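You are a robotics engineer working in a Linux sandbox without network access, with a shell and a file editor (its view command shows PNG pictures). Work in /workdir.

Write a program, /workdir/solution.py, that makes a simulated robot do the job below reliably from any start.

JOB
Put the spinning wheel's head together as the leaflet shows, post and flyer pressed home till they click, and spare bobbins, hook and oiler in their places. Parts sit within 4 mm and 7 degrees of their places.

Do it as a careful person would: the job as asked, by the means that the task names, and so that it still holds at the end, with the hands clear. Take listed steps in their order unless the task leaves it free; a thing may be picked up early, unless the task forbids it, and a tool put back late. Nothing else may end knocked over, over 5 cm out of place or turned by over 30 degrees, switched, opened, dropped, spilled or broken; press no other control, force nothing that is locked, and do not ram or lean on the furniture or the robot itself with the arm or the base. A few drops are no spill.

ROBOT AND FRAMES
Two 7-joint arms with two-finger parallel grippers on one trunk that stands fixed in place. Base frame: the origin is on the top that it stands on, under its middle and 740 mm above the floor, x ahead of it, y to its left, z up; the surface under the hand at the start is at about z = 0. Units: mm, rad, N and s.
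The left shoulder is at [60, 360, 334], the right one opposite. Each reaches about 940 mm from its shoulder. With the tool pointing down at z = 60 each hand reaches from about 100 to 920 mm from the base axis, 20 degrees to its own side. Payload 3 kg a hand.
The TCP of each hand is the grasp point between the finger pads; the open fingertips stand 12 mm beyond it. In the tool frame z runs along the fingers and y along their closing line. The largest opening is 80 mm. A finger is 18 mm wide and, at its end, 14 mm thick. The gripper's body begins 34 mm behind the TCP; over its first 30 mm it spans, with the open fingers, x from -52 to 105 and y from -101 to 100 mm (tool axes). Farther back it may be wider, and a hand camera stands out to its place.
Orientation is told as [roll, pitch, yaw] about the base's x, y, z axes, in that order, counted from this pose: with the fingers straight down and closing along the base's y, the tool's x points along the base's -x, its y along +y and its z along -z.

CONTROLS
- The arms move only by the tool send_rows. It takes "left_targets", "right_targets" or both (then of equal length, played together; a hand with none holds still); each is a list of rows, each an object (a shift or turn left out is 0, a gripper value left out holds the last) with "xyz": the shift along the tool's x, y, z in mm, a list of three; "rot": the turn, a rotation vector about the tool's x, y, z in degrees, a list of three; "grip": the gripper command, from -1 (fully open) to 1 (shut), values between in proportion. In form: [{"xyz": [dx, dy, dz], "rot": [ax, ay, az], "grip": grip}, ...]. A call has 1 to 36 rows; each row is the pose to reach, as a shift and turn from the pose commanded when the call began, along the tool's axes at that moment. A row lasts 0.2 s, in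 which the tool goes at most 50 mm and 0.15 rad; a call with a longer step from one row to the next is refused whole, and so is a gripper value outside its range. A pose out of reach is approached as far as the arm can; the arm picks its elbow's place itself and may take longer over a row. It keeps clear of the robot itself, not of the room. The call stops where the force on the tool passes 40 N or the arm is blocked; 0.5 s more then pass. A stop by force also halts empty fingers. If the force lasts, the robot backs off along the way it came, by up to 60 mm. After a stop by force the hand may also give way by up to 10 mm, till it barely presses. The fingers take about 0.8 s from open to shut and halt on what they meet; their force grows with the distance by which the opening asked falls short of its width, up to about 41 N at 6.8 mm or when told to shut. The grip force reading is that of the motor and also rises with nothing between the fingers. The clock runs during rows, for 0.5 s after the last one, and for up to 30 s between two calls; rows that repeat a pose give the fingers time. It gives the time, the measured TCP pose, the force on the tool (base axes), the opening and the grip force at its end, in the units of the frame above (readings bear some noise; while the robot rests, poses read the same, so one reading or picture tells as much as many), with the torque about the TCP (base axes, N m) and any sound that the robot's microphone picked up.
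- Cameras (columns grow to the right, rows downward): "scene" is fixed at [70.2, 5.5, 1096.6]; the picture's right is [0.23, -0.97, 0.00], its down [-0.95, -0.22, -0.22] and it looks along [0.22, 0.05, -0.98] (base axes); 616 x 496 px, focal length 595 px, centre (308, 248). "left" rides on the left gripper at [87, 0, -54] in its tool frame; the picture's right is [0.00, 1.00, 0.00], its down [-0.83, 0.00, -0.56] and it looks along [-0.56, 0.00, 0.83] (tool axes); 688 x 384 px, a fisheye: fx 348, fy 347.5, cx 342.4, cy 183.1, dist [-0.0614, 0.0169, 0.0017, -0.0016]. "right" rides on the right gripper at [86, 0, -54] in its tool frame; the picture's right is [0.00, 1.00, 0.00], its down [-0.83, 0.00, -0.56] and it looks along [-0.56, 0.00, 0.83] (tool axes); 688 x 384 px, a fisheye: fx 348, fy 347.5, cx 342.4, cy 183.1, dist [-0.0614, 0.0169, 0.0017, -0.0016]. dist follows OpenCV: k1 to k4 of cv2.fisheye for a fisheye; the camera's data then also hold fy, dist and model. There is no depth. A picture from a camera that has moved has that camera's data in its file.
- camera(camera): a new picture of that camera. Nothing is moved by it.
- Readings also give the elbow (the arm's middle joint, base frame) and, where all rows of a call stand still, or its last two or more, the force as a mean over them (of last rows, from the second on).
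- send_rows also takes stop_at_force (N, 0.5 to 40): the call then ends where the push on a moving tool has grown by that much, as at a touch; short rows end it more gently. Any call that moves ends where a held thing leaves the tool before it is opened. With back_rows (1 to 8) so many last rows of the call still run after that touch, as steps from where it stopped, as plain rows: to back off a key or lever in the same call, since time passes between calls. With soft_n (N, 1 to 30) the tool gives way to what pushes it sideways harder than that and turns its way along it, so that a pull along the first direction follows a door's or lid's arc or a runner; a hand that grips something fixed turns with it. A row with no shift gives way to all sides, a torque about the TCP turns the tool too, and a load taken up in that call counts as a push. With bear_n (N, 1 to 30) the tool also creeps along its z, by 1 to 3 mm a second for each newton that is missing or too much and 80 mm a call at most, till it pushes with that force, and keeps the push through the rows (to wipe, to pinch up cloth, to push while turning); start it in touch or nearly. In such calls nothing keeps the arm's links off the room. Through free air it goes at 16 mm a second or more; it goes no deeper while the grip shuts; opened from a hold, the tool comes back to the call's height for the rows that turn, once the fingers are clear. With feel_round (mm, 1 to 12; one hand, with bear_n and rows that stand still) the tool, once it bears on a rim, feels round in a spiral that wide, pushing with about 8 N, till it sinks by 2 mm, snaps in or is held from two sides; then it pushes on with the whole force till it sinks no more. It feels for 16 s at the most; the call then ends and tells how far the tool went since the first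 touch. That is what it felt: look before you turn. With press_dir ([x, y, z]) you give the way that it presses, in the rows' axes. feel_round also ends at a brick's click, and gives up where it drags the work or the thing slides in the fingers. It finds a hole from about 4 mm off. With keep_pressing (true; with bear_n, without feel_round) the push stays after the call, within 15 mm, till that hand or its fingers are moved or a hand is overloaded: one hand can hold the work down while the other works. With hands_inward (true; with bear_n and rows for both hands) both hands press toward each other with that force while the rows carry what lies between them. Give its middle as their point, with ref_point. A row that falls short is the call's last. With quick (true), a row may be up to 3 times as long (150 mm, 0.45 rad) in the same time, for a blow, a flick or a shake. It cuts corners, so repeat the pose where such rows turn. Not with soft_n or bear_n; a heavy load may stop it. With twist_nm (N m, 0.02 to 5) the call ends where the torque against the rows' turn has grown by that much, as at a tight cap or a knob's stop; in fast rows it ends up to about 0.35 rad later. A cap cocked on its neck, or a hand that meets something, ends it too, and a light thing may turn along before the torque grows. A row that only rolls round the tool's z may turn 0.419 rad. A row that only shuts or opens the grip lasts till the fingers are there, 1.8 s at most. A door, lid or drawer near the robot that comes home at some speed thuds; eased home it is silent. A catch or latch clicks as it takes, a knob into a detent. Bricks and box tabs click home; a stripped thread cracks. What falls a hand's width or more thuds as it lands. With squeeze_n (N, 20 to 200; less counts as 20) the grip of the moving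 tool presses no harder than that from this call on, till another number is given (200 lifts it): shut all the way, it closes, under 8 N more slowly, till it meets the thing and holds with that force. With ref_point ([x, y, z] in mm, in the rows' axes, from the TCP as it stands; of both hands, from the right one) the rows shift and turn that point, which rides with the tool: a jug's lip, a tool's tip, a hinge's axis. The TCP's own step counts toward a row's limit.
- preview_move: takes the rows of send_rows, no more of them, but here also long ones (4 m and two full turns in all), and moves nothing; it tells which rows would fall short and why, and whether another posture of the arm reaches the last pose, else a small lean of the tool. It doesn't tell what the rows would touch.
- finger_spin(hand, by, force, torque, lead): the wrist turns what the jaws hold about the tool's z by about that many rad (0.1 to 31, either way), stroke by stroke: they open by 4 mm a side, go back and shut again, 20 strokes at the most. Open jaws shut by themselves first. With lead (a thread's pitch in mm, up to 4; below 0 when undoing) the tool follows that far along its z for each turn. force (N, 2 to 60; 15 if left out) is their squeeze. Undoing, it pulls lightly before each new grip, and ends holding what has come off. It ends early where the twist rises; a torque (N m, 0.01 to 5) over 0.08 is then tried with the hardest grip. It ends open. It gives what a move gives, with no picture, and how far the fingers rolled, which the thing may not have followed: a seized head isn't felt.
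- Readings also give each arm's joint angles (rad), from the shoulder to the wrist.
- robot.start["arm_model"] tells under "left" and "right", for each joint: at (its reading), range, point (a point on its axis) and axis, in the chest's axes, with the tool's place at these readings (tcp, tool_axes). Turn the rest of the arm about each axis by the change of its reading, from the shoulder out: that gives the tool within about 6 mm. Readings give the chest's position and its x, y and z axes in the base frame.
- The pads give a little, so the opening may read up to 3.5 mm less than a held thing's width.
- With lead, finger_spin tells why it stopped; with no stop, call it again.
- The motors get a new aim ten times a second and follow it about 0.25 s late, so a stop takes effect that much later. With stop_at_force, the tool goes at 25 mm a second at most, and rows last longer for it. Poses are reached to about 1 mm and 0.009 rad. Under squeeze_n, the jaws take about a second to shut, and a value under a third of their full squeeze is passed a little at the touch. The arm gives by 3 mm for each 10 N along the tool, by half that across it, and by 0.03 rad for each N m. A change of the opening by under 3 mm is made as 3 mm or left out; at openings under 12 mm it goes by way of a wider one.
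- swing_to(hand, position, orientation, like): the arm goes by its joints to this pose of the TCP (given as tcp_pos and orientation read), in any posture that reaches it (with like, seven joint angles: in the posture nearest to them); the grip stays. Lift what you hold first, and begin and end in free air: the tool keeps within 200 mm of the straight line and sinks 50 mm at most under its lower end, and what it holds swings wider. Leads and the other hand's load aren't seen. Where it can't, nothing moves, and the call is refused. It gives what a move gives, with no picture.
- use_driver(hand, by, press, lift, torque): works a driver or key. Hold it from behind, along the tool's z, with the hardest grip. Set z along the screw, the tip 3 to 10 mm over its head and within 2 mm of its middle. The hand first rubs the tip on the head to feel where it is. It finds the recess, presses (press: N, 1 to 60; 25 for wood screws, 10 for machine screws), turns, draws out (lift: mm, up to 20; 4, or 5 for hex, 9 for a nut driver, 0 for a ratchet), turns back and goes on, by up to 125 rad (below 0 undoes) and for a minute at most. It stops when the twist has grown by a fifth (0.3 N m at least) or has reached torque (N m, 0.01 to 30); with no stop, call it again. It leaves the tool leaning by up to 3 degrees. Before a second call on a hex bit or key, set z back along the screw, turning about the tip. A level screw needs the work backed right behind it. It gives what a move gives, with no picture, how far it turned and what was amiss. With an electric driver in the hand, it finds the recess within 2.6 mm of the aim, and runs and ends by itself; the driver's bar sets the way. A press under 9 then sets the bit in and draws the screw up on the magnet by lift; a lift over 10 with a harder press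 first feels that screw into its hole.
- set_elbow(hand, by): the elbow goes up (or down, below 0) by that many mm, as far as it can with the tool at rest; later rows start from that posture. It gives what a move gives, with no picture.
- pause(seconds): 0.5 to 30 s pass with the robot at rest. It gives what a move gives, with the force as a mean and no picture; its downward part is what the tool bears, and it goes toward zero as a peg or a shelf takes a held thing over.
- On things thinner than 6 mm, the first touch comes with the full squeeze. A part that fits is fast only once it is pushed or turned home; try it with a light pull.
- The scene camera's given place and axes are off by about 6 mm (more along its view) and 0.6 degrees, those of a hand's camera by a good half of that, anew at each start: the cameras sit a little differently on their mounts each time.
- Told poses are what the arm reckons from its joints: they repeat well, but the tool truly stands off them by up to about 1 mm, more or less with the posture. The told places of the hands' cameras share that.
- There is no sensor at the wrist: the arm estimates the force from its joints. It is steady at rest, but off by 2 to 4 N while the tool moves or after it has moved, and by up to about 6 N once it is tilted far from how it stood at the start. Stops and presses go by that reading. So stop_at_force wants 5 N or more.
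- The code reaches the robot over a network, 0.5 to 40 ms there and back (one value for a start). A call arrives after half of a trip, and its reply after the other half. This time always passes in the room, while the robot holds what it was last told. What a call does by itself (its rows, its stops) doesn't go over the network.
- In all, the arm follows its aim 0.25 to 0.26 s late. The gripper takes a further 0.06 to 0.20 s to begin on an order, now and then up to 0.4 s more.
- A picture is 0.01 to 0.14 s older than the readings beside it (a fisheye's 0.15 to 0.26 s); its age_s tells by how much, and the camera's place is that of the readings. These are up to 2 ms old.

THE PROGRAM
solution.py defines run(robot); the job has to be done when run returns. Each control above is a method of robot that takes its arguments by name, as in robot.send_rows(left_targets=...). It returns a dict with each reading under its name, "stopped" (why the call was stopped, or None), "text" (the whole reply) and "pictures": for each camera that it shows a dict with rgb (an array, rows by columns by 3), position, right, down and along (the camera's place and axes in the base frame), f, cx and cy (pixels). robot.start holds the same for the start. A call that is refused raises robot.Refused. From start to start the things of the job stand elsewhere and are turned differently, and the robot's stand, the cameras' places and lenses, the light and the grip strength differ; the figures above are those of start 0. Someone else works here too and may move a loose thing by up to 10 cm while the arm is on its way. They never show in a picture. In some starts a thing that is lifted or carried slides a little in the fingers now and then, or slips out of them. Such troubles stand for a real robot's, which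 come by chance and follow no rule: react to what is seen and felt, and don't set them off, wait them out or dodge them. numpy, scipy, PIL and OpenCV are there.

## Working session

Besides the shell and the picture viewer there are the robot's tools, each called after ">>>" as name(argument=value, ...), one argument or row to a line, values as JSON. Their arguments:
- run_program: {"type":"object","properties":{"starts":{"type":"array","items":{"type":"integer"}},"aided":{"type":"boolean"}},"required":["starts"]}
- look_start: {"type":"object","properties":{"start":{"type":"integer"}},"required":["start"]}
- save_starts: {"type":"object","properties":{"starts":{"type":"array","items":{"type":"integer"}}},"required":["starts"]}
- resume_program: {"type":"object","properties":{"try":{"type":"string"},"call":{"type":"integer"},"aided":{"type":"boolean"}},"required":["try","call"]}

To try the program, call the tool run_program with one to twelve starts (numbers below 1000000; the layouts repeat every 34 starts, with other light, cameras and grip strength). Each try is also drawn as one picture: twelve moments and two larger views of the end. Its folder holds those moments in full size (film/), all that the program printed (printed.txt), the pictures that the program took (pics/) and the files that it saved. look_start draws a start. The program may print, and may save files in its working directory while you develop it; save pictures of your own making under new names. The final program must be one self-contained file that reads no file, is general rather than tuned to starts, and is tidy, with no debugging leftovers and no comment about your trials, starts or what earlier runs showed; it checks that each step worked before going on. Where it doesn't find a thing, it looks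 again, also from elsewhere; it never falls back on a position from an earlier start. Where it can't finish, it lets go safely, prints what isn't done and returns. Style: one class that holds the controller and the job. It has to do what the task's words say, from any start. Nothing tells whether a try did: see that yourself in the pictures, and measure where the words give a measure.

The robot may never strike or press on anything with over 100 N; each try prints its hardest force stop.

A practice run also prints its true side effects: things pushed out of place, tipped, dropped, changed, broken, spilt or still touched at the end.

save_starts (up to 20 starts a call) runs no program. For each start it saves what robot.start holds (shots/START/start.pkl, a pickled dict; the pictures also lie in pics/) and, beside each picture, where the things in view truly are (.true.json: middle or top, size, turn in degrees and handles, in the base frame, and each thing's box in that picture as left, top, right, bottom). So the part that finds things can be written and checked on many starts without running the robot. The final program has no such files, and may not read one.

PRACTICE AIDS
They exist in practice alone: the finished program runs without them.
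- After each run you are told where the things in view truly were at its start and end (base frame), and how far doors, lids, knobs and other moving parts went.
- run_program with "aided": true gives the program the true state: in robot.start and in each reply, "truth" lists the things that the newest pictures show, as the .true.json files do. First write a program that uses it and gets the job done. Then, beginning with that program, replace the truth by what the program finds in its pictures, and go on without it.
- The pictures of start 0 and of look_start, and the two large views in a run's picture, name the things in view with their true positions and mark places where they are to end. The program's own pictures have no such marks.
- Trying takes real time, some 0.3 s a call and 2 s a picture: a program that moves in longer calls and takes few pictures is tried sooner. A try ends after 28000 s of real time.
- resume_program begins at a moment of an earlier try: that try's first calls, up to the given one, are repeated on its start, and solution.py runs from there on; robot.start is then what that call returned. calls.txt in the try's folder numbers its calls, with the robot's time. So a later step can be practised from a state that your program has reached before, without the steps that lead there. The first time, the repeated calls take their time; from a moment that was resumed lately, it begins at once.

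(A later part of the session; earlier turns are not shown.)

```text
  552 #276 v84   LOCATE spindle
  558 #279 v85    find spindle 1 0.00   0.10 0.06 0.05
  558 #279 v85    find spindle 1 0.00   0.10 0.06 0.05
  589 #295 v93    find spindle 9 0.00   0.14 0.08 0.08
  620 #310 v101    find spindle 17 0.19 (80.9 -221.1 26.8) err(-145.0 20.4 -19.8) tilt 82 0.15 0.07 0.07
  638 #316 v102    find spindle 1 0.15 (81.1 -228.8 26.8) err(-146.1 2.1 -19.8) tilt 82 0.15 0.12 0.10
REFUSED left [0.728, 0.347, 0.737, 2.449, 0.349, 0.213, 1.157] [0.9, 0.34, 0.718, 2.376, -0.906, 0.47, -0.015] [-0.009, -0.483, -1.196, 2.047, -0.487, 1.396, -0.808] [59. 45. 38. 40. 52. 45. 59.] [23. 20. 36. 17. 19. 34. 25.]
  refused half
  refused half
  643 #323 v103    find spindle 2 0.17 (81.6 -228.7 26.8) err(-145.7 1.7 -19.8) tilt 82 0.13 0.09 0.08
Setback with the spindle: the spindle is not to be found.
  643 #323 v103   LOCATE spindle
  649 #326 v104    find spindle 1 0.00   0.10 0.06 0.05
  649 #326 v104    find spindle 1 0.00   0.10 0.06 0.05
  679 #342 v112    find spindle 9 0.00   0.13 0.08 0.07
  713 #357 v120    find spindle 17 0.17 (80.0 -222.3 26.8) err(-146.1 18.2 -19.8) tilt 82 0.14 0.10 0.08
  730 #364 v121    find spindle 1 0.16 (80.7 -220.8 26.8) err(-145.6 18.7 -19.8) tilt 82 0.14 0.11 0.09
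REFUSED left [0.653, -0.159, 0.096, 2.468, -0.445, 1.038, 0.248] [1.197, 0.279, 0.416, 2.38, -0.737, 0.435, 0.173] [-0.01, -0.489, -1.194, 2.053, -0.49, 1.391, -0.808] [348. 282. 208. 137.  80.  47.  47.] [40. 40. 40. 40. 40. 40. 26.]
  refused half
  refused half
  746 #377 v122    find spindle 2 0.16 (81.9 -220.7 26.8) err(-144.9 16.1 -19.8) tilt 82 0.13 0.09 0.09
Setback with the spindle: the spindle is not to be found.
  746 #377 v122   LOCATE spindle
  752 #380 v123    find spindle 1 0.00   0.07 0.06 0.06
  752 #380 v123    find spindle 1 0.00   0.07 0.06 0.06
  784 #396 v131    find spindle 9 0.15 (94.1 -224.4 26.8) err(-23.8 -30.4 -19.8) tilt 82 0.13 0.09 0.08
  797 #402 v132    find spindle 1 0.00 (94.1 -224.4 26.8) err(-23.8 -30.4 -19.8) tilt 82 0.05 0.05 0.04
  814 #408 v133    find spindle 2 0.00 (94.1 -224.4 26.8) err(-23.8 -30.4 -19.8) tilt 82 0.08 0.08 0.06
  854 #427 v141    find spindle 19 0.00   0.11 0.08 0.07
Setback with the spindle: the spindle is not to be found.
Stopped: the spindle could not be put in its place.
Not done: spindle, washer, empty bobbin, flyer, knob, inner pin, outer pin, red bobbin, green bobbin, oiler, hook.
real 1454 cpu 170 {'swing_to': (246, 675), 'camera': (142, 212), 'send_rows': (42, 95)}

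start 100: the program ran to its end; ended at 809 s after 431 calls; force stops 0; side effects: none; picture: runs/022_start100/film.png
truly, at the start (base frame, mm): spinning head base middle [257.0, 48.0, 15.0], turned -162.0 degrees; whorl spindle middle [256.0, 311.0, 47.0], turned -10.0 degrees; leather washer middle [173.0, -245.0, 25.0], turned -151.0 degrees; empty bobbin middle [221.0, -330.0, 46.0], turned -151.0 degrees; tension knob middle [527.0, 372.0, 20.0], turned -141.0 degrees; blue threading hook middle [324.0, 389.0, 61.0], turned -88.0 degrees; yellow oiler middle [163.0, 246.0, 40.0], turned 125.0 degrees; steel bobbin pin middle [403.0, 241.0, 65.0], turned -88.0 degrees; red wool bobbin middle [308.0, -348.0, 63.0], turned -61.0 degrees; steel bobbin pin middle [401.0, 316.0, 65.0], turned -88.0 degrees; green wool bobbin middle [374.0, -312.0, 63.0], turned -61.0 degrees; bearing post middle [374.0, 492.0, 18.0], turned -169.0 degrees; wooden flyer middle [279.0, -242.0, 38.0], turned 118.0 degrees; spinning head leaflet middle [617.0, -1.0, 133.0], turned -87.0 degrees; spindle parts board middle [323.0, 314.0, 25.0], turned -88.0 degrees; bobbin board middle [272.0, -288.0, 18.0], turned -61.0 degrees
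truly, at the end (base frame, mm): spinning head base middle [285.0, 76.0, 15.0], turned 176.0 degrees; whorl spindle middle [308.0, 114.0, 124.0], turned -88.0 degrees; leather washer middle [326.0, 113.0, 124.0], turned 85.0 degrees; empty bobbin middle [281.0, 115.0, 123.0], turned 86.0 degrees; tension knob middle [347.0, 112.0, 160.0], turned -175.0 degrees; blue threading hook middle [341.0, 27.0, 61.0], turned -169.0 degrees; yellow oiler middle [396.0, 24.0, 46.0], turned 104.0 degrees; steel bobbin pin middle [176.0, 38.0, 65.0], turned -3.0 degrees; red wool bobbin middle [256.0, 32.0, 73.0], turned 10.0 degrees; steel bobbin pin middle [256.0, 32.0, 65.0], turned -18.0 degrees; green wool bobbin middle [176.0, 38.0, 73.0], turned -19.0 degrees; bearing post middle [347.0, 112.0, 82.0], turned -3.0 degrees; wooden flyer middle [258.0, 117.0, 123.0], turned 7.0 degrees; blue chime base middle [314.0, -850.0, 19.0], turned -90.0 degrees; brass candle cup middle [279.0, -690.0, 28.0], turned -90.0 degrees; steel bell bracket middle [259.0, -1050.0, 39.0], turned -90.0 degrees
  740 #386 v64   fit oiler (-1.2 -0.7 -0.3 0.2 0.5 0.0) sup 0.72 n 489 err(-0.7 0.5 -0.3) tilt 0
  745 #390 v64   took w 23.1 (-0.1 0.0 -0.2 0.0 0.0 0.0)
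  745 #390 v64   PUT right
  752 #395 v65    refit base True (0.6 0.2 0.2) sup 0.69 n 1386* (0.6 0.2 0.2) sup 0.70 n 1387 err(-1.8 -0.2 0.0) tilt 0 dyaw 0.3
  752 #395 v65    fit oiler (0.1 -0.0 -0.6 0.0 -0.2 -0.0) sup 0.70 n 628 err(-1.0 0.6 0.5) tilt 0
  756 #397 v65       ! stopped in row 6 (right hand): the force on the tool changed by as much as was asked; the commanded pose now lies on the row's line, as far along as t  F (1.4 -0.3 0.5) (-0.3 -1.3 -1.1)
  756 #398 v65    enter 1 False F (-0.1 -0.2 -2.1)
  756 #398 v65    OBSERVE right (395.1 23.4 6.0)
  761 #402 v67    refit base True (0.6 -0.2 0.0) sup 0.59 n 3498* (0.9 -0.3 -0.0) sup 0.60 n 3494 err(-1.2 -0.4 -0.1) tilt 0 dyaw 0.3
  761 #402 v67    fit oiler (1.1 0.0 -0.8 -0.0 -0.5 0.0) sup 0.63 n 831 err(0.2 -0.1 0.2) tilt 1
  766 #404 v67    enter 1 True F (0.0 -0.5 -0.8)
  767 #405 v67    let go oiler F (-0.8 -1.9 -0.8) w 23.1 rel (-0.4 -0.3 4.0)
  770 #408 v68   refit base True (0.2 0.2 0.0) sup 0.71 n 1616* (0.2 0.2 0.1) sup 0.71 n 1616 err(-1.0 -0.2 0.0) tilt 0 dyaw 0.3
  770 #408 v68   fit oiler (-0.2 -0.0 0.5 -0.1 -0.3 0.0) sup 0.68 n 382 err(0.3 -0.5 0.6) tilt 0
  770 #408 v68   in_place oiler True
  770 #408 v68  SEE_TO hook
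  770 #408 v68   TAKE hook left hold 2 False (0.0 0.0 46.0) (-0.8 0.0 -0.6) 14 4
  785 #414 v69   refit spindle board True (-0.7 -1.0 0.2) sup 0.81 n 1563* (-0.8 -1.0 0.2) sup 0.81 n 1564 err(0.6 0.3 0.5) tilt 0 dyaw -0.5
  785 #414 v69   fit hook (-0.0 -0.1 -0.1 -0.1 -0.0 0.0) sup 0.82 n 374 err(0.1 0.5 -0.7) tilt 0
  790 #418 v69   took w 12.9 (-0.1 0.0 0.8 0.0 0.0 0.0)
  790 #418 v69   PUT left
  795 #422 v70    refit base True (0.8 -0.3 -0.1) sup 0.37 n 4222* (1.6 -0.7 -0.5) sup 0.44 n 4243 err(-0.2 -0.5 -0.4) tilt 0 dyaw 0.3
  795 #422 v70    fit hook (-0.4 0.2 -0.4 -0.2 0.9 -0.2) sup 0.46 n 587 err(1.4 -0.9 0.0) tilt 0
  799 #424 v70    enter 1 True F (2.4 0.7 2.3)
  800 #425 v70    let go hook F (0.1 -0.4 0.5) w 12.9 rel (-0.2 -0.0 4.2)
  803 #428 v71   refit base True (0.7 -0.5 0.0) sup 0.56 n 3166* (0.8 -0.6 0.0) sup 0.57 n 3168 err(0.5 -1.0 0.9) tilt 0 dyaw 0.3
  803 #428 v71   fit hook (-0.2 -0.2 -0.0 -0.6 -0.1 -0.0) sup 0.91 n 344 err(1.7 -1.1 -0.1) tilt 0
  803 #428 v71   in_place hook True
The head is put together.
real 1588 cpu 232 {'swing_to': (156, 439), 'camera': (72, 134), 'send_rows': (203, 473)}

start 101: the program ran to its end; ended at 266 s after 139 calls; force stops 0; side effects: none; picture: runs/022_start101/film.png
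truly, at the start (base frame, mm): spinning head base middle [227.0, 53.0, 15.0], turned -35.0 degrees; whorl spindle middle [279.0, 333.0, 47.0], turned -10.0 degrees; leather washer middle [280.0, -154.0, 25.0], turned -175.0 degrees; empty bobbin middle [290.0, -252.0, 46.0], turned -175.0 degrees; tension knob middle [443.0, 124.0, 11.0], turned -180.0 degrees; blue threading hook middle [346.0, 411.0, 61.0], turned -88.0 degrees; yellow oiler middle [427.0, 81.0, 40.0], turned 102.0 degrees; steel bobbin pin middle [426.0, 263.0, 65.0], turned -88.0 degrees; red wool bobbin middle [362.0, -303.0, 63.0], turned -85.0 degrees; steel bobbin pin middle [424.0, 338.0, 65.0], turned -88.0 degrees; green wool bobbin middle [437.0, -297.0, 63.0], turned -85.0 degrees; bearing post middle [425.0, 515.0, 18.0], turned -32.0 degrees; wooden flyer middle [378.0, -195.0, 38.0], turned 92.0 degrees; spinning head leaflet middle [634.0, 102.0, 133.0], turned -89.0 degrees; spindle parts board middle [346.0, 336.0, 25.0], turned -88.0 degrees; bobbin board middle [354.0, -234.0, 18.0], turned -85.0 degrees
truly, at the end (base frame, mm): spinning head base middle [227.0, 53.0, 15.0], turned -35.0 degrees; whorl spindle middle [381.0, 500.0, 85.0], turned 167.0 degrees; leather washer middle [280.0, -154.0, 25.0], turned -175.0 degrees; empty bobbin middle [290.0, -252.0, 46.0], turned -175.0 degrees; tension knob middle [443.0, 124.0, 11.0], turned -180.0 degrees; blue threading hook middle [346.0, 411.0, 61.0], turned -88.0 degrees; yellow oiler middle [427.0, 81.0, 40.0], turned 102.0 degrees; steel bobbin pin middle [426.0, 263.0, 65.0], turned -88.0 degrees; red wool bobbin middle [362.0, -303.0, 63.0], turned -85.0 degrees; steel bobbin pin middle [424.0, 338.0, 65.0],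 turned -88.0 degrees; green wool bobbin middle [437.0, -297.0, 63.0], turned -85.0 degrees; bearing post middle [155.0, 54.0, 82.0], turned -34.0 degrees; wooden flyer middle [378.0, -195.0, 38.0], turned 92.0 degrees; blue chime base middle [314.0, -850.0, 19.0], turned -90.0 degrees; brass candle cup middle [279.0, -690.0, 28.0], turned -90.0 degrees; steel bell bracket middle [259.0, -1050.0, 39.0], turned -90.0 degrees
 robot's body); the commanded pose is now the measured one  F (-1.0 0.3 1.4) (0.2 1.2 -0.9)
Setback with the spindle: the left arm was stopped on its way.
  208 #94 v20   PUT left
REFUSED left [-0.735, 0.14, 0.792, 2.988, -2.065, -0.483, -0.956] [-0.85, 1.084, 0.708, 2.958, -2.606, -0.101, -1.337] [-0.03, -0.476, -1.183, 2.058, -0.476, 1.384, -0.82] [381. 377. 372. 366. 360. 354. 347.] [30. 25. 19. 16. 11.  8.  6.]
  refused half
  refused half
Setback with the spindle: there is no clear way there.
  210 #98 v20   DETOUR spindle
  210 #98 v20   SET_DOWN left (180.0 480.0 24.0)
REFUSED left [-0.803, 0.401, 0.819, 2.965, -2.262, -0.368, -0.981] [-0.733, -0.678, 0.898, 2.94, -2.079, -0.516, -0.819] [-0.03, -0.476, -1.183, 2.058, -0.476, 1.386, -0.82] [374. 389. 402. 414. 423. 431. 404.] [21. 25. 28. 31. 34. 37. 40.]
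REFUSED left [-0.658, -0.607, 0.848, 2.913, -2.197, -0.456, -0.7] [-0.524, -0.305, 0.347, 2.726, -1.191, 0.856, -0.402] [-0.03, -0.476, -1.183, 2.058, -0.475, 1.384, -0.82] [427. 444. 462. 479. 478. 477. 477.] [40. 40. 40. 40. 40. 40. 40.]
  224 #108 v20    let go spindle F (-1.2 -0.2 1.2) w 6.9 rel (102.0 365.5 -204.0)
  226 #110 v20   TAKE spindle left hold 16 False (0.0 0.0 75.0) (-1.0 0.0 -0.0) 8 94
  228 #112 v21   fit spindle (-0.7 0.5 -0.1 -0.2 0.0 -0.0) sup 0.76 n 599 err(-0.7 -0.3 -0.1) tilt 0
  232 #116 v21   took w 6.9 (-0.0 0.0 -0.4 0.0 0.0 0.0)
  232 #116 v21   PUT left
REFUSED left [-0.417, 0.311, 0.988, 2.908, -2.299, -0.463, -0.611] [-0.85, 1.084, 0.708, 2.958, -2.606, -0.101, -1.337] [-0.03, -0.475, -1.183, 2.058, -0.475, 1.384, -0.82] [305. 318. 329. 338. 344. 347. 347.] [30. 27. 23. 18. 13.  9.  6.]
  refused half
  refused half
Setback with the spindle: there is no clear way there.
  245 #124 v21   PUT left
REFUSED left [-0.518, 0.503, 0.913, 2.92, -2.368, -0.375, -0.792] [-0.85, 1.084, 0.708, 2.958, -2.606, -0.101, -1.337] [-0.031, -0.475, -1.182, 2.058, -0.475, 1.384, -0.82] [323. 331. 338. 343. 346. 347. 347.] [26. 22. 18. 14. 11.  8.  6.]
  refused half
  refused half
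Setback with the spindle: there is no clear way there.
Stopped: the spindle could not be put in its place.
  246 #128 v21  DETOUR spindle
  246 #128 v21  SET_DOWN left (380.0 500.0 24.0)
  260 #135 v21   let go spindle F (-0.5 0.7 0.6) w 6.9 rel (102.4 495.9 -49.8)
Not done: spindle, washer, empty bobbin, flyer, knob, inner pin, outer pin, red bobbin, green bobbin, oiler, hook.
real 694 cpu 79 {'swing_to': (85, 236), 'camera': (22, 61), 'send_rows': (32, 54)}
```

```bash
cd /workdir; cat > my/lv.sh <<'P'
#!/bin/bash
# lv.sh run from to
f=/workdir/runs/$1/log.txt; [ -f $f ] || f=/workdir/runs/$1/printed.txt
awk -v a=$2 -v b=${3:-99999} '{ if ($1 ~ /^[0-9]+$/) t=$1; if (t>=a && t<=b) print }' $f | sed -E 's/stopped in row ([0-9]+) \((left|right) hand\): the force on the tool changed.*  F/touch r\1 F/; s/; the commanded pose is now the measured one//; s/ +/ /g; s/-0\.0/0/g; s/0\.0/0/g; s/ tilt 0//' | cut -c1-${4:-150}
P
chmod +x my/lv.sh; my/lv.sh 022_start71 100 300 | grep -v 'touch r' | head -60; cat /tmp/dry_all.txt | grep -v '^==' | cut -c1-120 | uniq | grep -v 'The head'
```

```text
 103 #35 v14 find post 1 0.71 (116.3 40.5 18.0) err(-0.6 0 0) tilt 90 0.62 0.41 0.32
 103 #35 v14 LOCATE knob
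 103 #35 v14 find knob 14 0.31 (439.0 165.6 18.0) err(-1.0 -0.4 0) 0.18 0.12 0.11
 114 #38 v15 find knob 1 0.56 (440.1 167.3 18.0) err(0.1 1.3 0) 0.48 0.22 0.22
 114 #38 v15 LOCATE oiler
 114 #38 v15 find oiler 14 0.41 (538.5 392.1 0) err(-0.5 0.1 0) 0.12 0.12 08
 124 #40 v16 find oiler 1 0.56 (539.1 391.2 0) err(0.1 -0.8 0) 0.49 07 06
 124 #40 v16 SEE_TO post
 124 #40 v16 MAKE_WAY post
 124 #40 v16 DETOUR post
 124 #40 v16 TAKE post left hold 67 True (-8.2 0 103.8) (0.9 0 -0.4) 40 None
 147 #45 v17 fit post (0.1 0.5 0 0.1 -0.2 0) sup 0.70 n 589 err(-0.5 0.6 -0.1) tilt 90
Setback with the post: the fingers did not close on the post.
 155 #50 v17 MAKE_WAY post
 155 #50 v17 DETOUR post
 155 #50 v17 TAKE post left hold 67 True (-8.2 0 103.8) (0.9 0 -0.4) 40 None
 173 #52 v18 fit post (0.5 -0.2 0.2 -0.7 -0.3 -1.4) sup 0.22 n 625 err(5.7 1.4 0.7) tilt 90
 173 #52 v18 LOCATE post
 176 #54 v19 find post 1 0.57 (102.7 40.9 18.0) err(-2.5 1.8 0) tilt 90 0.43 0.39 0.29
 182 #56 v20 find post 1 0.51 (104.4 41.1 18.0) err(-0.7 2.0 0) tilt 90 0.24 0.23 0.21
Setback with the post: the post had moved.
 182 #56 v20 TAKE post right hold 7 False (0 0 110) (-0.9 0 -0.5) 40 0
REFUSED right [-0.559, -0.185, 1.267, 2.686, -2.508, -0.525, 1.232] [-0.655, 0.801, 1.122, 2.95, -2.601, 0.369, 1.198] [014, -0.475, -1.196, 2.049, -0
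 refused half
 212 #72 v21 fit post (0.7 -1.8 -0.1 0 -0.1 0.5) sup 0.61 n 236 err(0.4 0.3 0) tilt 90
 217 #76 v21 took w 40.1 (0.2 0 -0.2 0 0 0)
 217 #76 v21 PUT right
 227 #82 v22 refit base True (0.8 0.6 -0.1) sup 0.67 n 234* (1.0 1.2 -0.2) sup 0.73 n 236 err(0.4 0.7 0) dyaw 0.3
 227 #82 v22 fit post (0.3 0 0.3 0 -0.1 0) sup 0.44 n 35 err(0.2 -1.4 1.4)
 231 #85 v22 enter 1 False F (2.1 0.1 -3.4)
 231 #85 v22 OBSERVE right (297.4 49.2 30)
REFUSED left [089, 0.97, 1.175, 1.487, -0.691, 2.278, -3.473] [-0.122, 0.855, 1.356, 2.179, -0.972, 1.47, -2.942] [1.018, 0.641, 0.195, 1.674, -0.363,
 refused half
 refused half
REFUSED left [044, 0.929, 1.208, 1.662, -0.756, 2.068, -3.348] [049, 0.768, 1.316, 1.47, -0.65, 2.321, -3.431] [1.018, 0.641, 0.195, 1.674, -0.363, 1.
 refused half
REFUSED left [044, 0.84, 1.258, 1.573, -0.7, 2.187, -3.395] [091, 0.891, 1.23, 1.773, -0.574, 1.78, 1.685] [1.018, 0.641, 0.194, 1.674, -0.363, 1.876,
 refused half
 254 #103 v24 refit base True (-0.4 -0.2 0.1) sup 0.82 n 489* (-0.6 -0.4 0.2) sup 0.81 n 486 err(0 0.5 0.1) dyaw 0.4
 254 #103 v24 fit post (2.0 0.1 -1.1 0 0.4 0) sup 0.54 n 315 err(0.3 -2.0 2.4)
 257 #106 v24 enter 1 False F (0.7 0.6 -2.6)
 257 #108 v26 refit base True (0.1 -0.4 0.1) sup 0.81 n 495* (0.3 -0.7 0.2) sup 0.81 n 496 err(0 0.1 0.1) dyaw 0.4
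 257 #108 v26 fit post (0.3 0.2 0 0 0.4 0) sup 0.57 n 312 err(0.1 -2.4 3.4) tilt 1
 275 #126 v26 enter 6 False F (-0.5 -0.1 -2.1)
 275 #128 v28 refit base True (-0.1 -0.3 0) sup 0.82 n 495* (-0.2 -0.5 0) sup 0.82 n 494 err(-0.1 -0.2 0.1) dyaw 0.4
 275 #128 v28 fit post (0.5 0 0 -0.1 0.6 -0.1) sup 0.62 n 312 err(0.3 -3.5 3.4) tilt 2
    0 {'rows': 131, 'snap': 40, 'swing': 90} cpu 57
    1 {'rows': 141, 'snap': 41, 'swing': 104} cpu 39
    2 {'rows': 143, 'snap': 41, 'swing': 90} cpu 72
    3 {'rows': 133, 'snap': 40, 'swing': 85} cpu 52
    4 {'rows': 131, 'snap': 40, 'swing': 59} cpu 28
    5 {'rows': 131, 'snap': 40, 'swing': 106} cpu 49
Traceback (most recent call last):
  File "/tmp/dr/log.py", line 57, in work
    try: super().work()
         ~~~~~~~~~~~~^^
  File "/tmp/dr/sol.py", line 1896, in work
    self.see_to(name)
    ~~~~~~~~~~~^^^^^^
  File "/tmp/dr/log.py", line 63, in f
    try: return getattr(super(Log,s),name)(*a,**k)
                ~~~~~~~~~~~~~~~~~~~~~~~~~~^^^^^^^^
  File "/tmp/dr/sol.py", line 1882, in see_to
    self.assemble(name)
    ~~~~~~~~~~~~~^^^^^^
  File "/tmp/dr/sol.py", line 1848, in assemble
    self.put(arm)
    ~~~~~~~~^^^^^
  File "/tmp/dr/log.py", line 63, in f
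    try: return getattr(super(Log,s),name)(*a,**k)
                ~~~~~~~~~~~~~~~~~~~~~~~~~~^^^^^^^^
  File "/tmp/dr/sol.py", line 1820, in put
    self.withdraw(arm)
    ~~~~~~~~~~~~~^^^^^
  File "/tmp/dr/sol.py", line 1620, in withdraw
    if way and self.send(arm, way):
               ~~~~~~~~~^^^^^^^^^^
  File "/tmp/dr/sol.py", line 878, in send
    self.note(self.robot.send_rows(**{arm.hand + '_targets': rows}, **options))
              ~~~~~~~~~~~~~~~~~~~~^^^^^^^^^^^^^^^^^^^^^^^^^^^^^^^^^^^^^^^^^^^^
  File "/tmp/dr/devjob.py", line 35, in f
    r=getattr(s.r,n)(**k)
  File "/tmp/dr/fake.py", line 20, in send_rows
    s.put(hand,way[-1])
               ~~~^^^^
TypeError: 'NoneType' object is not subscriptable
    6 {'rows': 63, 'snap': 18, 'swing': 59} cpu 17
    7 {'rows': 143, 'snap': 41, 'swing': 117} cpu 60
    8 {'rows': 132, 'snap': 40, 'swing': 80} cpu 27
Setback with the empty bobbin: the right arm has no clear way back.
Stopped: the empty bobbin could not be put in its place.
Not done: empty bobbin, flyer, knob, inner pin, outer pin, red bobbin, green bobbin, oiler, hook.
    9 {'rows': 41, 'snap': 12, 'swing': 44} cpu 57
    10 {'rows': 133, 'snap': 40, 'swing': 76} cpu 44
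    11 {'rows': 131, 'snap': 40, 'swing': 106} cpu 39
    12 {'rows': 131, 'snap': 40, 'swing': 77} cpu 24
Setback with the knob: the right arm has no clear way back.
Stopped: the knob could not be put in its place.
Not done: knob, inner pin, outer pin, red bobbin, green bobbin, oiler, hook.
    13 {'rows': 76, 'snap': 20, 'swing': 86} cpu 85
    14 {'rows': 141, 'snap': 41, 'swing': 107} cpu 56
    15 {'rows': 141, 'snap': 41, 'swing': 98} cpu 76
    16 {'rows': 132, 'snap': 40, 'swing': 102} cpu 51
    17 {'rows': 149, 'snap': 42, 'swing': 86} cpu 97
    18 {'rows': 131, 'snap': 40, 'swing': 65} cpu 37
    19 {'rows': 143, 'snap': 41, 'swing': 94} cpu 63
    20 {'rows': 132, 'snap': 40, 'swing': 69} cpu 36
/tmp/dr/devjob.py:35: UserWarning: Gimbal lock detected. Setting third angle to zero since it is not possible to uniquel
  r=getattr(s.r,n)(**k)
Setback with the empty bobbin: the right arm has no clear way back.
    21 {'rows': 160, 'snap': 44, 'swing': 137} cpu 152
Traceback (most recent call last):
  File "/tmp/dr/log.py", line 57, in work
    try: super().work()
         ~~~~~~~~~~~~^^
  File "/tmp/dr/sol.py", line 1896, in work
    self.see_to(name)
    ~~~~~~~~~~~^^^^^^
  File "/tmp/dr/log.py", line 63, in f
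    try: return getattr(super(Log,s),name)(*a,**k)
                ~~~~~~~~~~~~~~~~~~~~~~~~~~^^^^^^^^
  File "/tmp/dr/sol.py", line 1882, in see_to
    self.assemble(name)
    ~~~~~~~~~~~~~^^^^^^
  File "/tmp/dr/sol.py", line 1847, in assemble
    arm = next((arm for arm in self.arms.values() if arm.load == name), None) or self.fetch(name)
                                                                                 ~~~~~~~~~~^^^^^^
  File "/tmp/dr/sol.py", line 1709, in fetch
    self.make_way(name, grasps)
    ~~~~~~~~~~~~~^^^^^^^^^^^^^^
  File "/tmp/dr/log.py", line 63, in f
    try: return getattr(super(Log,s),name)(*a,**k)
                ~~~~~~~~~~~~~~~~~~~~~~~~~~^^^^^^^^
  File "/tmp/dr/sol.py", line 1688, in make_way
    wanted = list(self.fitting_grasps(name))
  File "/tmp/dr/sol.py", line 1484, in fitting_grasps
    for _, station in islice(self.placings(name, [(0, arm, hold)]), 1):
                      ~~~~~~^^^^^^^^^^^^^^^^^^^^^^^^^^^^^^^^^^^^^^^^^^
  File "/tmp/dr/sol.py", line 1469, in placings
    if name not in THREADED or next(self.backings(station), None):
                                    ~~~~~~~~~~~~~^^^^^^^^^
  File "/tmp/dr/sol.py", line 1458, in backings
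    return self.whorl_stations(self.other(station.arm), follow(station.arm, station.joints, station.path)[[0, 4, 6]])
                                                        ~~~~~~~~~~~~~~~~~~~~~~~~~~~~~~~~~~~~~~~~~~~~~~~~~^^^^^^^^^^^
TypeError: 'NoneType' object is not subscriptable
    22 {'rows': 59, 'snap': 16, 'swing': 40} cpu 48
    23 {'rows': 133, 'snap': 40, 'swing': 102} cpu 53
    24 {'rows': 140, 'snap': 41, 'swing': 99} cpu 88
Setback with the washer: the right arm has no clear way back.
Setback with the knob: the right arm has no clear way back.
    25 {'rows': 141, 'snap': 41, 'swing': 122} cpu 148
```

```bash
cd /workdir; cat > my/lv.sh <<'P'
#!/bin/bash
# lv.sh run from to
f=/workdir/runs/$1/log.txt; [ -f $f ] || f=/workdir/runs/$1/printed.txt
awk -v a=$2 -v b=${3:-99999} '{ if ($1 ~ /^[0-9]+$/) t=$1; if (t>=a && t<=b) print }' $f | sed -E 's/stopped in row ([0-9]+) \((left|right) hand\): the force on the tool changed.*  F/touch r\1 F/; s/; the commanded pose is now the measured one//; s/ +/ /g; s/-?\b0\.0\b/0/g; s/ tilt 0//' | cut -c1-${4:-150}
P
my/lv.sh 022_start71 275 480 | grep -v 'touch r\|refused half' | head -50; echo; my/lv.sh 022_start77 100 290 | grep -v 'find\|LOCATE' | head -40; sed -n '135,146p' runs/022_start77/calls.txt | cut -c1-260
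```

```text
 275 #126 v26 enter 6 False F (-0.5 -0.1 -2.1)
 275 #128 v28 refit base True (-0.1 -0.3 0) sup 0.82 n 495* (-0.2 -0.5 0) sup 0.82 n 494 err(-0.1 -0.2 0.1) dyaw 0.4
 275 #128 v28 fit post (0.5 0 0 -0.1 0.6 -0.1) sup 0.62 n 312 err(0.3 -3.5 3.4) tilt 2
 311 #164 v28 enter 12 False F (-0.3 0.1 -1.0)
Setback with the post: the post did not find its way in.
 312 #165 v28 PUT right
 318 #169 v29 refit base True (0.5 -0.7 0) sup 0.77 n 233* (0.6 -1.1 0) sup 0.77 n 234 err(0.4 -0.9 0.1) dyaw 0.4
 318 #169 v29 fit post (0.1 0 0 0 0 0) sup 0.58 n 36 err(-0.2 -3.3 4.0) tilt 1
 322 #172 v29 enter 1 False F (-1.1 1.4 -1.1)
 322 #172 v29 OBSERVE right (297.2 47.4 30.1)
REFUSED left [-0.075, -0.171, 0.73, 1.967, -0.625, 1.211, -2.838] [-0.032, 0.932, 1.352, 1.881, -0.827, 1.652, -2.997] [0.885, 0.646, 0.347, 1.695, -0
 339 #180 v31 refit base True (-0.5 0.3 0) sup 0.76 n 673* (-0.9 0.6 -0.1) sup 0.76 n 675 err(-0.2 -0.6 0) dyaw 0.4
 339 #180 v31 fit post (-2.7 0.1 0.4 -0.2 -2.3 0.1) sup 0.60 n 440 err(-0.2 -1.1 1.4) tilt 2
 342 #182 v31 enter 1 True F (1.2 1.0 -1.3)
 344 #183 v31 PRESS_HOME right (0 0 -1.0)
 348 #188 v31 ! None snap F (0 2.2 -1.1) (-2.1 -1.3 21.2)
 349 #189 v31 let go post F (0.5 4.8 -3.2) w 39.8 rel (-1.6 -0.1 0)
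 352 #192 v32 refit base True (0.4 0.3 0) sup 0.59 n 560* (0.5 0.5 0) sup 0.59 n 561 err(0.3 -1.3 0) dyaw 0.4
 352 #192 v32 fit post (-0.1 0 -3.0 0.3 0.4 0) sup 0.36 n 212 err(-0.2 -1.2 -2.5)
 352 #192 v32 in_place post True
 352 #192 v32 SEE_TO spindle
 352 #192 v32 TAKE spindle right hold 8 False (0 0 45.0) (-1.0 0 0) 8 64
 368 #199 v33 refit spindle board True (1.7 1.0 0.1) sup 0.61 n 2014* (1.8 1.0 0.1) sup 0.61 n 2015 err(1.4 0.9 0.6) dyaw 0.1
 368 #199 v33 fit spindle (-0.2 0 0.1 -0.1 0 0.5) sup 0.59 n 601 err(1.1 1.0 0.7) tilt 90
 372 #203 v33 took w 7.2 (0.1 0 -0.1 0 0 0)
 372 #203 v33 PUT right
 375 #206 v34 refit base True (0.4 0.2 -0.1) sup 0.64 n 76* (0.7 0.5 -0.1) sup 0.73 n 77 err(0.6 -1.1 0) dyaw 0.4
 375 #206 v34 fit spindle (0.1 0.3 1.5 0 -0.1 -0.5) sup 0.49 n 417 err(0.8 0 -1.6) tilt 85
 378 #209 v35 refit base True (-0.5 0 0.1) sup 0.24 n 236 (-0.6 -5.1 0.5) sup 0.62 n 224* err(1.0 0.7 0) dyaw -0.1
 379 #210 v35 enter 1 False F (-0.3 -0.9 -1.7)
 379 #210 v35 OBSERVE right (297.4 60.8 126.0)
 386 #214 v37 refit base True (-0.6 -0.3 0.1) sup 0.67 n 755* (-0.8 -0.5 0.2) sup 0.68 n 755 err(0.5 0.5 0) dyaw 0
 386 #214 v37 fit spindle (0.6 -0.1 2.6 0 0.5 -0.3) sup 0.56 n 556 err(0.8 -0.2 -3.7) tilt 85
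 389 #217 v38 refit base True (-0.3 0 0.1) sup 0.25 n 231 (0 -5.2 0.5) sup 0.74 n 221* err(0.5 0.2 0) dyaw -0.5
 390 #218 v38 enter 1 False F (-0.3 -1.4 -1.5)
 390 #220 v40 refit base True (-0.5 0.1 0.1) sup 0.67 n 755* (-0.7 0.1 0.2) sup 0.66 n 755 err(0 0.3 0) dyaw -0.4
 390 #220 v40 fit spindle (-0.6 0 0.4 0 0.4 0.1) sup 0.55 n 559 err(0.6 0.4 -4.3) tilt 86
 403 #232 v41 refit base True (-0.2 0 0.1) sup 0.23 n 248 (-0.6 -5.5 0.2) sup 0.70 n 222* err(-0.6 0.8 0) dyaw -0.2
 407 #236 v42 refit base True (-0.3 0 0.1) sup 0.19 n 245 (-1.1 -4.8 0.1) sup 0.65 n 222* err(-0.7 1.0 0) dyaw -1.1
 411 #240 v43 refit base True (-0.4 -0.1 0.1) sup 0.18 n 243 (-1.1 -4.2 0.2) sup 0.66 n 222* err(-1.8 1.8 0) dyaw -0.9
 412 #241 v43 enter 6 False F (-0.3 -1.4 -2.0)
 412 #243 v45 refit base True (-0.1 -0.2 0.1) sup 0.49 n 750 (1.7 -1.2 1.3) sup 0.66 n 744* err(-0.1 0.5 0) dyaw 0.5
 412 #243 v45 fit spindle (-0.5 0 -0.1 0 0.5 -0.1) sup 0.54 n 569 err(0.8 0.5 -4.0) tilt 85
 431 #258 v46 refit base True (-0.2 0 0.1) sup 0.13 n 242 (-1.1 -4.7 -0.2) sup 0.64 n 221* err(-0.2 0.9 0) dyaw -0.7
 450 #274 v47 refit base True (-0.6 -0.1 0.1) sup 0.20 n 250 (-0.7 -4.3 0.3) sup 0.66 n 221* err(-0.9 0.6 0) dyaw -0.4
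 458 #281 v47 enter 12 False F (0.6 -1.2 -0.8)
Setback with the spindle: the spindle did not find its way in.
 459 #282 v47 PUT right
 466 #286 v48 refit base False (0 0 0) sup 0.04 n 72 (-1.6 -2.7 0.2) sup 0.78 n 52 err(0.1 2.6 0) dyaw -0.4
 466 #286 v48 LOCATE base

 187 #63 v26 SEE_TO post
 187 #63 v26 TAKE post left hold 0 False (0 0 110.0) (0 0 -1.0) 40 0
 198 #67 v27 fit post (0 -0.8 0.3 0 0 -0.8) sup 0.51 n 277 err(0.8 -0.6 -0.2)
 203 #71 v27 took w 39.9 (0.3 0 0.4 0 0 0)
 203 #71 v27 PUT left
 206 #74 v28 refit base True (-0.1 -1.6 0.2) sup 0.81 n 404* (-0.3 -2.2 -0.1) sup 0.81 n 404 err(0.6 -1.5 -0.1) dyaw 0.2
 206 #74 v28 fit post (-0.1 0.3 0.5 0.2 -0.1 0.2) sup 0.68 n 275 err(-0.1 -2.1 -1.2)
 209 #76 v28 ! touch r5 F (-0.5 1.8 -1.5) (-1.0 0.8 0.1)
 210 #77 v28 enter 1 False F (1.1 1.6 -3.9)
 210 #77 v28 OBSERVE left (241.4 -265.6 29.9)
REFUSED right [-0.169, -0.22, -0.546, 2.29, -0.152, 1.388, -1.18] [-0.284, 0.028, 0.068, 2.533, 0.166, 1.374, -1.534] [0.93, 0.534, 0.396, 1.806, -0.2
 refused half
 216 #84 v30 refit base True (-0.2 0.5 -0.2) sup 0.79 n 1164* (-0.4 0.7 -0.2) sup 0.79 n 1163 err(0.4 -1.0 0) dyaw 0
 216 #84 v30 fit post (1.6 -0.1 -1.4 0.2 -0.6 0.3) sup 0.62 n 672 err(1.0 -1.1 0.6)
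 220 #86 v30 enter 1 True F (0.1 0.3 -1.2)
 222 #87 v30 ! touch r6 F (-0.6 1.1 -0.4) (0.5 1.8 0.4)
 222 #87 v30 PRESS_HOME left (0 0 -1.0)
Setback with the post: the post did not click.
 228 #94 v30 PUT left
 232 #97 v31 refit base True (0.3 0.8 0) sup 0.76 n 403* (0.3 1.0 0.1) sup 0.76 n 403 err(0.7 -0.3 0.1) dyaw -0.1
 232 #97 v31 fit post (-0.8 0 0.2 -0.2 0.1 0.1) sup 0.63 n 275 err(-0.1 -1.4 -0.2) tilt 1
 235 #99 v31 enter 1 True F (0.7 0.5 -3.0)
 237 #100 v31 PRESS_HOME left (0 0 -1.0)
Setback with the post: the post did not click.
 242 #105 v31 DETOUR post
 242 #105 v31 SET_DOWN left (600.0 320.0 23.0)
 252 #111 v31 ! touch r6 F (-0.8 1.8 -1.5) (-1.0 0.7 -1.5)
 252 #111 v31 let go post F (-0.8 1.8 -1.5) w 39.9 rel (336.8 596.4 -6.8)
 254 #113 v31 TAKE post left hold 0 False (0 0 110.0) (0 0 -1.0) 40 0
 259 #115 v32 fit post (-1.5 -1.6 0 0 0.2 -0.1) sup 0.53 n 275 err(0.7 -1.6 -0.5)
 264 #119 v32 took w 39.9 (0.1 0 0 0 0 0)
 264 #119 v32 PUT left
 270 #124 v33 refit base True (-0.4 -1.0 0) sup 0.80 n 400* (-0.5 -1.2 -0.1) sup 0.80 n 399 err(0.3 -1.2 0) dyaw -0.1
 270 #124 v33 fit post (-0.4 0.3 0.4 0.2 0.3 0.2) sup 0.62 n 276 err(-0.2 -1.5 -1.4) tilt 1
 273 #126 v33 enter 1 True F (-0.5 1.3 -1.8)
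 275 #127 v33 PRESS_HOME left (0 0 -1.0)
Setback with the post: the post did not click.
 281 #133 v33 PUT left
 282 #135 v34 refit base True (0.1 0.4 -0.1) sup 0.81 n 407* (0.1 0.4 -0.1) sup 0.81 n 407 err(0.3 -0.8 0) dyaw -0.1
 282 #135 v34 fit post (-0.4 0.1 -0.4 0.1 -0.1 0) sup 0.61 n 276 err(-1.0 -1.3 -0.9)
135 286.4 s send_rows
136 287.3 s send_rows
137 288.2 s send_rows
138 289.1 s send_rows
139 290.1 s send_rows
140 291.0 s send_rows
141 292.1 s send_rows
142 294.9 s swing_to
143 296.4 s swing_to
144 298.3 s send_rows
145 300.0 s send_rows
146 301.1 s send_rows
```

```bash
cd /workdir; head -30 my/exp1.py | cut -c1-200; my/lv.sh 022_start77 0 187 | grep 'find\|LOCATE' | cut -c1-140; sed -n '86,95p' runs/022_start77/calls.txt; cat my/sv.py my/vt.py
```

```text
from devjob import *
def say(j,arm,what):
    r=j.reply; h=arm.hand
    print('%-14s t=%.1f stop=%s aim-tool'%(what,r['clock'],r['stopped']),spot(arm.aim)-spot(arm.tool),'F',arm.force,'tq',np.array(r[h+'_ft_torque']),'w',arm.width,'gf',r[h+'_grip_force'],{k:v for k,v 
def press(j,arm,way,force,rows=5,**k):
    d=arm.aim[:3,:3].T@way
    j.note(j.robot.send_rows(**{arm.hand+'_targets':[{'xyz':[0,0,0]}]*rows},bear_n=force,press_dir=d.tolist(),**k)); print('   TEXT',[l for l in j.reply['text'].split('\n') if not l.startswith(('left'
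    arm.aim=arm.tool
def take(j,name,plan):
    c,hold,pick,place=plan; arm=pick.arm; j.tag=name
    print('== take',name,arm.hand,round(c,1),'hold',hold.pose[:3,3],hold.pose[:3,2],hold.pose[:3,0],hold.width)
    j.jaws(arm,min(hold.width+14,80))
    assert j.go(pick)
    j.snap(arm.hand)
    j.send(arm,[pick.path[2]]); say(j,arm,'near'); arm.aim=arm.tool
    j.send(arm,[pick.path[3]],stop_at_force=10); say(j,arm,'at')
    j.jaws(arm,0,squeeze_n=PARTS[name].squeeze); say(j,arm,'shut')
    arm.load=name; arm.grip=inverse(arm.tool)@j.at.pop(name)
    j.snap(arm.hand)
    j.send(arm,[pick.path[4]]); say(j,arm,'lifted')
    j.snap(arm.hand)
    arm.grip=inverse(hold.pose)
    return arm,hold
def where(j,arm,goal): return untwist(inverse(goal)@arm.tool@arm.grip)*(1,1,1,57.3,57.3,57.3)
def truth(j,*names):
    for c in ('scene',):
        r=j.robot.camera(camera=c)
        for t in r.get('truth',[]):
            if any(n in t['name'] for n in names): print('   TRUTH',t['name'],t['centre'],t['yaw'],t['tilt'],t['foot_top_z'])
from vt import item
 28 #16 v7 find base 8 0.41 (304.7 -221.4 0) err(2.7 4.6 0) dyaw -0.1 0.17 0.07 0.06
 28 #16 v7 find spindle board 8 0.29 (264.7 161.4 0) err(0.7 -0.6 0) dyaw 0.2 0.15 0.13 0.11
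 28 #16 v7 find bobbin board 8 0.27 (344.1 -472.7 0) err(0.1 4.3 0) dyaw -0.4 0.10 0.08 0.07
 28 #16 v7 find post 8 0.00 0.13 0.12 0.12
 28 #16 v7 find knob 8 0.31 (155.8 -84.2 18.0) err(0.8 1.8 0) 0.12 0.12 0.10
 28 #16 v7 find oiler 8 0.37 (473.5 87.0 0) err(0.5 0 0) 0.09 0.09 0.08
 85 #32 v13 LOCATE post
 85 #32 v13 find post 14 0.16 (534.9 143.7 128.0) err(-2.1 1.7 -0.5) 0.14 0.12 0.11
 102 #34 v14 find post 1 0.17 (537.9 144.5 128.0) err(0.9 2.5 -0.5) 0.14 0.13 0.07
 110 #37 v15 find post 2 0.19 (537.4 142.0 128.0) err(0.4 0 -0.5) 0.13 0.07 0.06
 110 #37 v15 find post 16 0.00 0.11 0.11 0.10
 146 #53 v23 find post 24 0.18 (538.5 141.3 23.0) err(1.5 -0.7 -0.5) 0.15 0.13 0.13
 161 #55 v24 find post 1 0.38 (537.8 142.2 23.0) err(0.8 0.2 -0.5) 0.11 0.06 0.06
 161 #55 v24 LOCATE knob
 161 #55 v24 find knob 14 0.32 (155.3 -85.5 18.0) err(0.3 0.5 0) 0.09 0.08 0.08
 176 #60 v25 find knob 1 0.34 (153.5 -87.2 18.0) err(-1.5 -1.2 0) 0.14 0.14 0.14
 176 #60 v25 LOCATE oiler
 176 #60 v25 find oiler 14 0.30 (473.8 86.2 0) err(0.8 -0.8 0) 0.14 0.10 0.09
 187 #63 v26 find oiler 1 0.54 (475.0 86.5 0) err(2.0 -0.5 0) 0.47 0.09 0.08
86 223.4 s send_rows
87 224.3 s send_rows
88 225.2 s send_rows
89 226.1 s send_rows
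90 227.0 s send_rows
91 228.1 s send_rows
92 231.5 s swing_to
93 232.2 s swing_to
94 232.2 s camera
95 233.3 s send_rows
"""sv.py run idx,idx [cols] : views with model overlays as believed at the time"""
from vt import *
run=sys.argv[1]; vs=load(run); idx=[int(i) for i in sys.argv[2].split(',')] if len(sys.argv)>2 else range(len(vs))
j=job(int(run.split('start')[1])); ims=[]
print([(i,v.camera[0],v.tag,round(v.clock)) for i,v in enumerate(vs)] if len(vs)<30 else len(vs))
for i in [i for i in idx if i<len(vs)]:
    v=vs[i]; j.at=dict(v.at); j.mount=v.mount
    im=np.clip(v.rgb*1.35,0,255).astype(np.uint8).copy()
    if len(sys.argv)<5:
        P=dict(j.at); P.update({l:v.tools[h]@g for h,(w,l,g) in v.holds.items() if l})
        for n,T in P.items():
            if 'board' in n or n=='leaflet': continue
            l=j.traced(v,j.eye(v),MODELS[n],T,pack(j.bodies(v,[n])),4)
            for p in l.pixels.round().astype(int): im[p[1],p[0]]=(0,255,255)
    im=np.ascontiguousarray(im[::-1,::-1] if v.lens is not None else im); cv2.putText(im,'%d %s'%(i,v.camera),(5,15),0,.5,(255,255,255),1); ims.append(im)
tile(ims,int(sys.argv[3]) if len(sys.argv)>3 else 2,'v.png')
"""offline vision test helpers"""
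import sys; sys.path.insert(0,'/workdir/my')
from sol import *
import sol, pickle, time
from lib import tile, rmat
np.set_printoptions(precision=3,suppress=True,linewidth=200)
def view_of(l):
    v=read_picture(l['pic']); v.camera=l['hand']; st=l['st']; v.tools={}
    for h in HANDS:
        T=shift(*st[h+'_tcp_pos']); T[:3,:3]=rmat(st[h+'_orientation']); v.tools[h]=T
    if v.camera in HANDS: v.tools[v.camera]=v.told@inverse(CAMERA_MOUNT)
    v.widths={h:st[h+'_gripper_width'] for h in HANDS}; v.rgb=l['pic']['rgb']
    return v
def item(name,T,sigma=(5,5,0,0,0,.05),hand=None,only=None,model=None,axes=None):
    return SimpleNamespace(name=name,model=model or MODELS[name],pose=T,hand=hand,only=only,sigma=np.array(sigma,float),axes=shift(*T[:3,3]) if axes is None else axes)
def overlay(job,views,idx,scale=2,crop=None,pad=15,only=None):
    ims=[]
    for v in idx:
        im=cv2.resize(np.clip(views[v].rgb*1.25,0,255).astype(np.uint8),None,fx=scale,fy=scale,interpolation=cv2.INTER_CUBIC); allp=[]
        for vv,i,line,miss,clear,slope in job.dbg:
            if vv!=v or (only is not None and i not in only): continue
            allp.append(line.pixels)
            for p,m,c in list(zip(line.pixels,miss,clear))[::2]:
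                q=((p+.5)*scale).astype(int)
                im[q[1]-(scale>2):q[1]+1,q[0]-(scale>2):q[0]+1]=(0,255,0) if abs(m)<1 and c>.3 else (0,200,255)
        if crop and allp:
            p=np.vstack(allp); a=np.maximum(p.min(0)-pad,0)*scale; b=(p.max(0)+pad)*scale
            im=im[int(a[1]):int(b[1]),int(a[0]):int(b[0])]
        ims.append(im[::-1,::-1] if views[v].lens is not None else im)
    return ims
def chains(job,i):
    acc={}
    for vv,ii,line,miss,clear,slope in job.dbg:
        if ii!=i: continue
        mm=miss/np.linalg.norm(slope,axis=1)
        for r in np.unique(line.run):
            k=(line.run==r)&(clear>.4)&(line.weight>.9)
            if k.sum()>5: acc.setdefault(tuple(np.round(line.points[line.run==r][:,2].mean(keepdims=True)).astype(int))+(int(r),),[]).append(np.median(mm[k]))
    print({(int(k[0]),k[1]):'%.2f(%d)'%(np.median(v),len(v)) for k,v in sorted(acc.items())})
def load(run):
    vs=[]
    for d in pickle.load(open(f'/workdir/runs/{run}/views.pkl','rb')):
        v=SimpleNamespace(**d); v.image=cv2.GaussianBlur(v.rgb.astype(np.float32),(0,0),0.7); v.tint=tints(v.rgb); vs.append(v)
    return vs
def job(n):
    from fake import Fake, layout
    f=Fake(n%34); j=Job(f); f.job=j; j.at=layout(n%34); return j
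```

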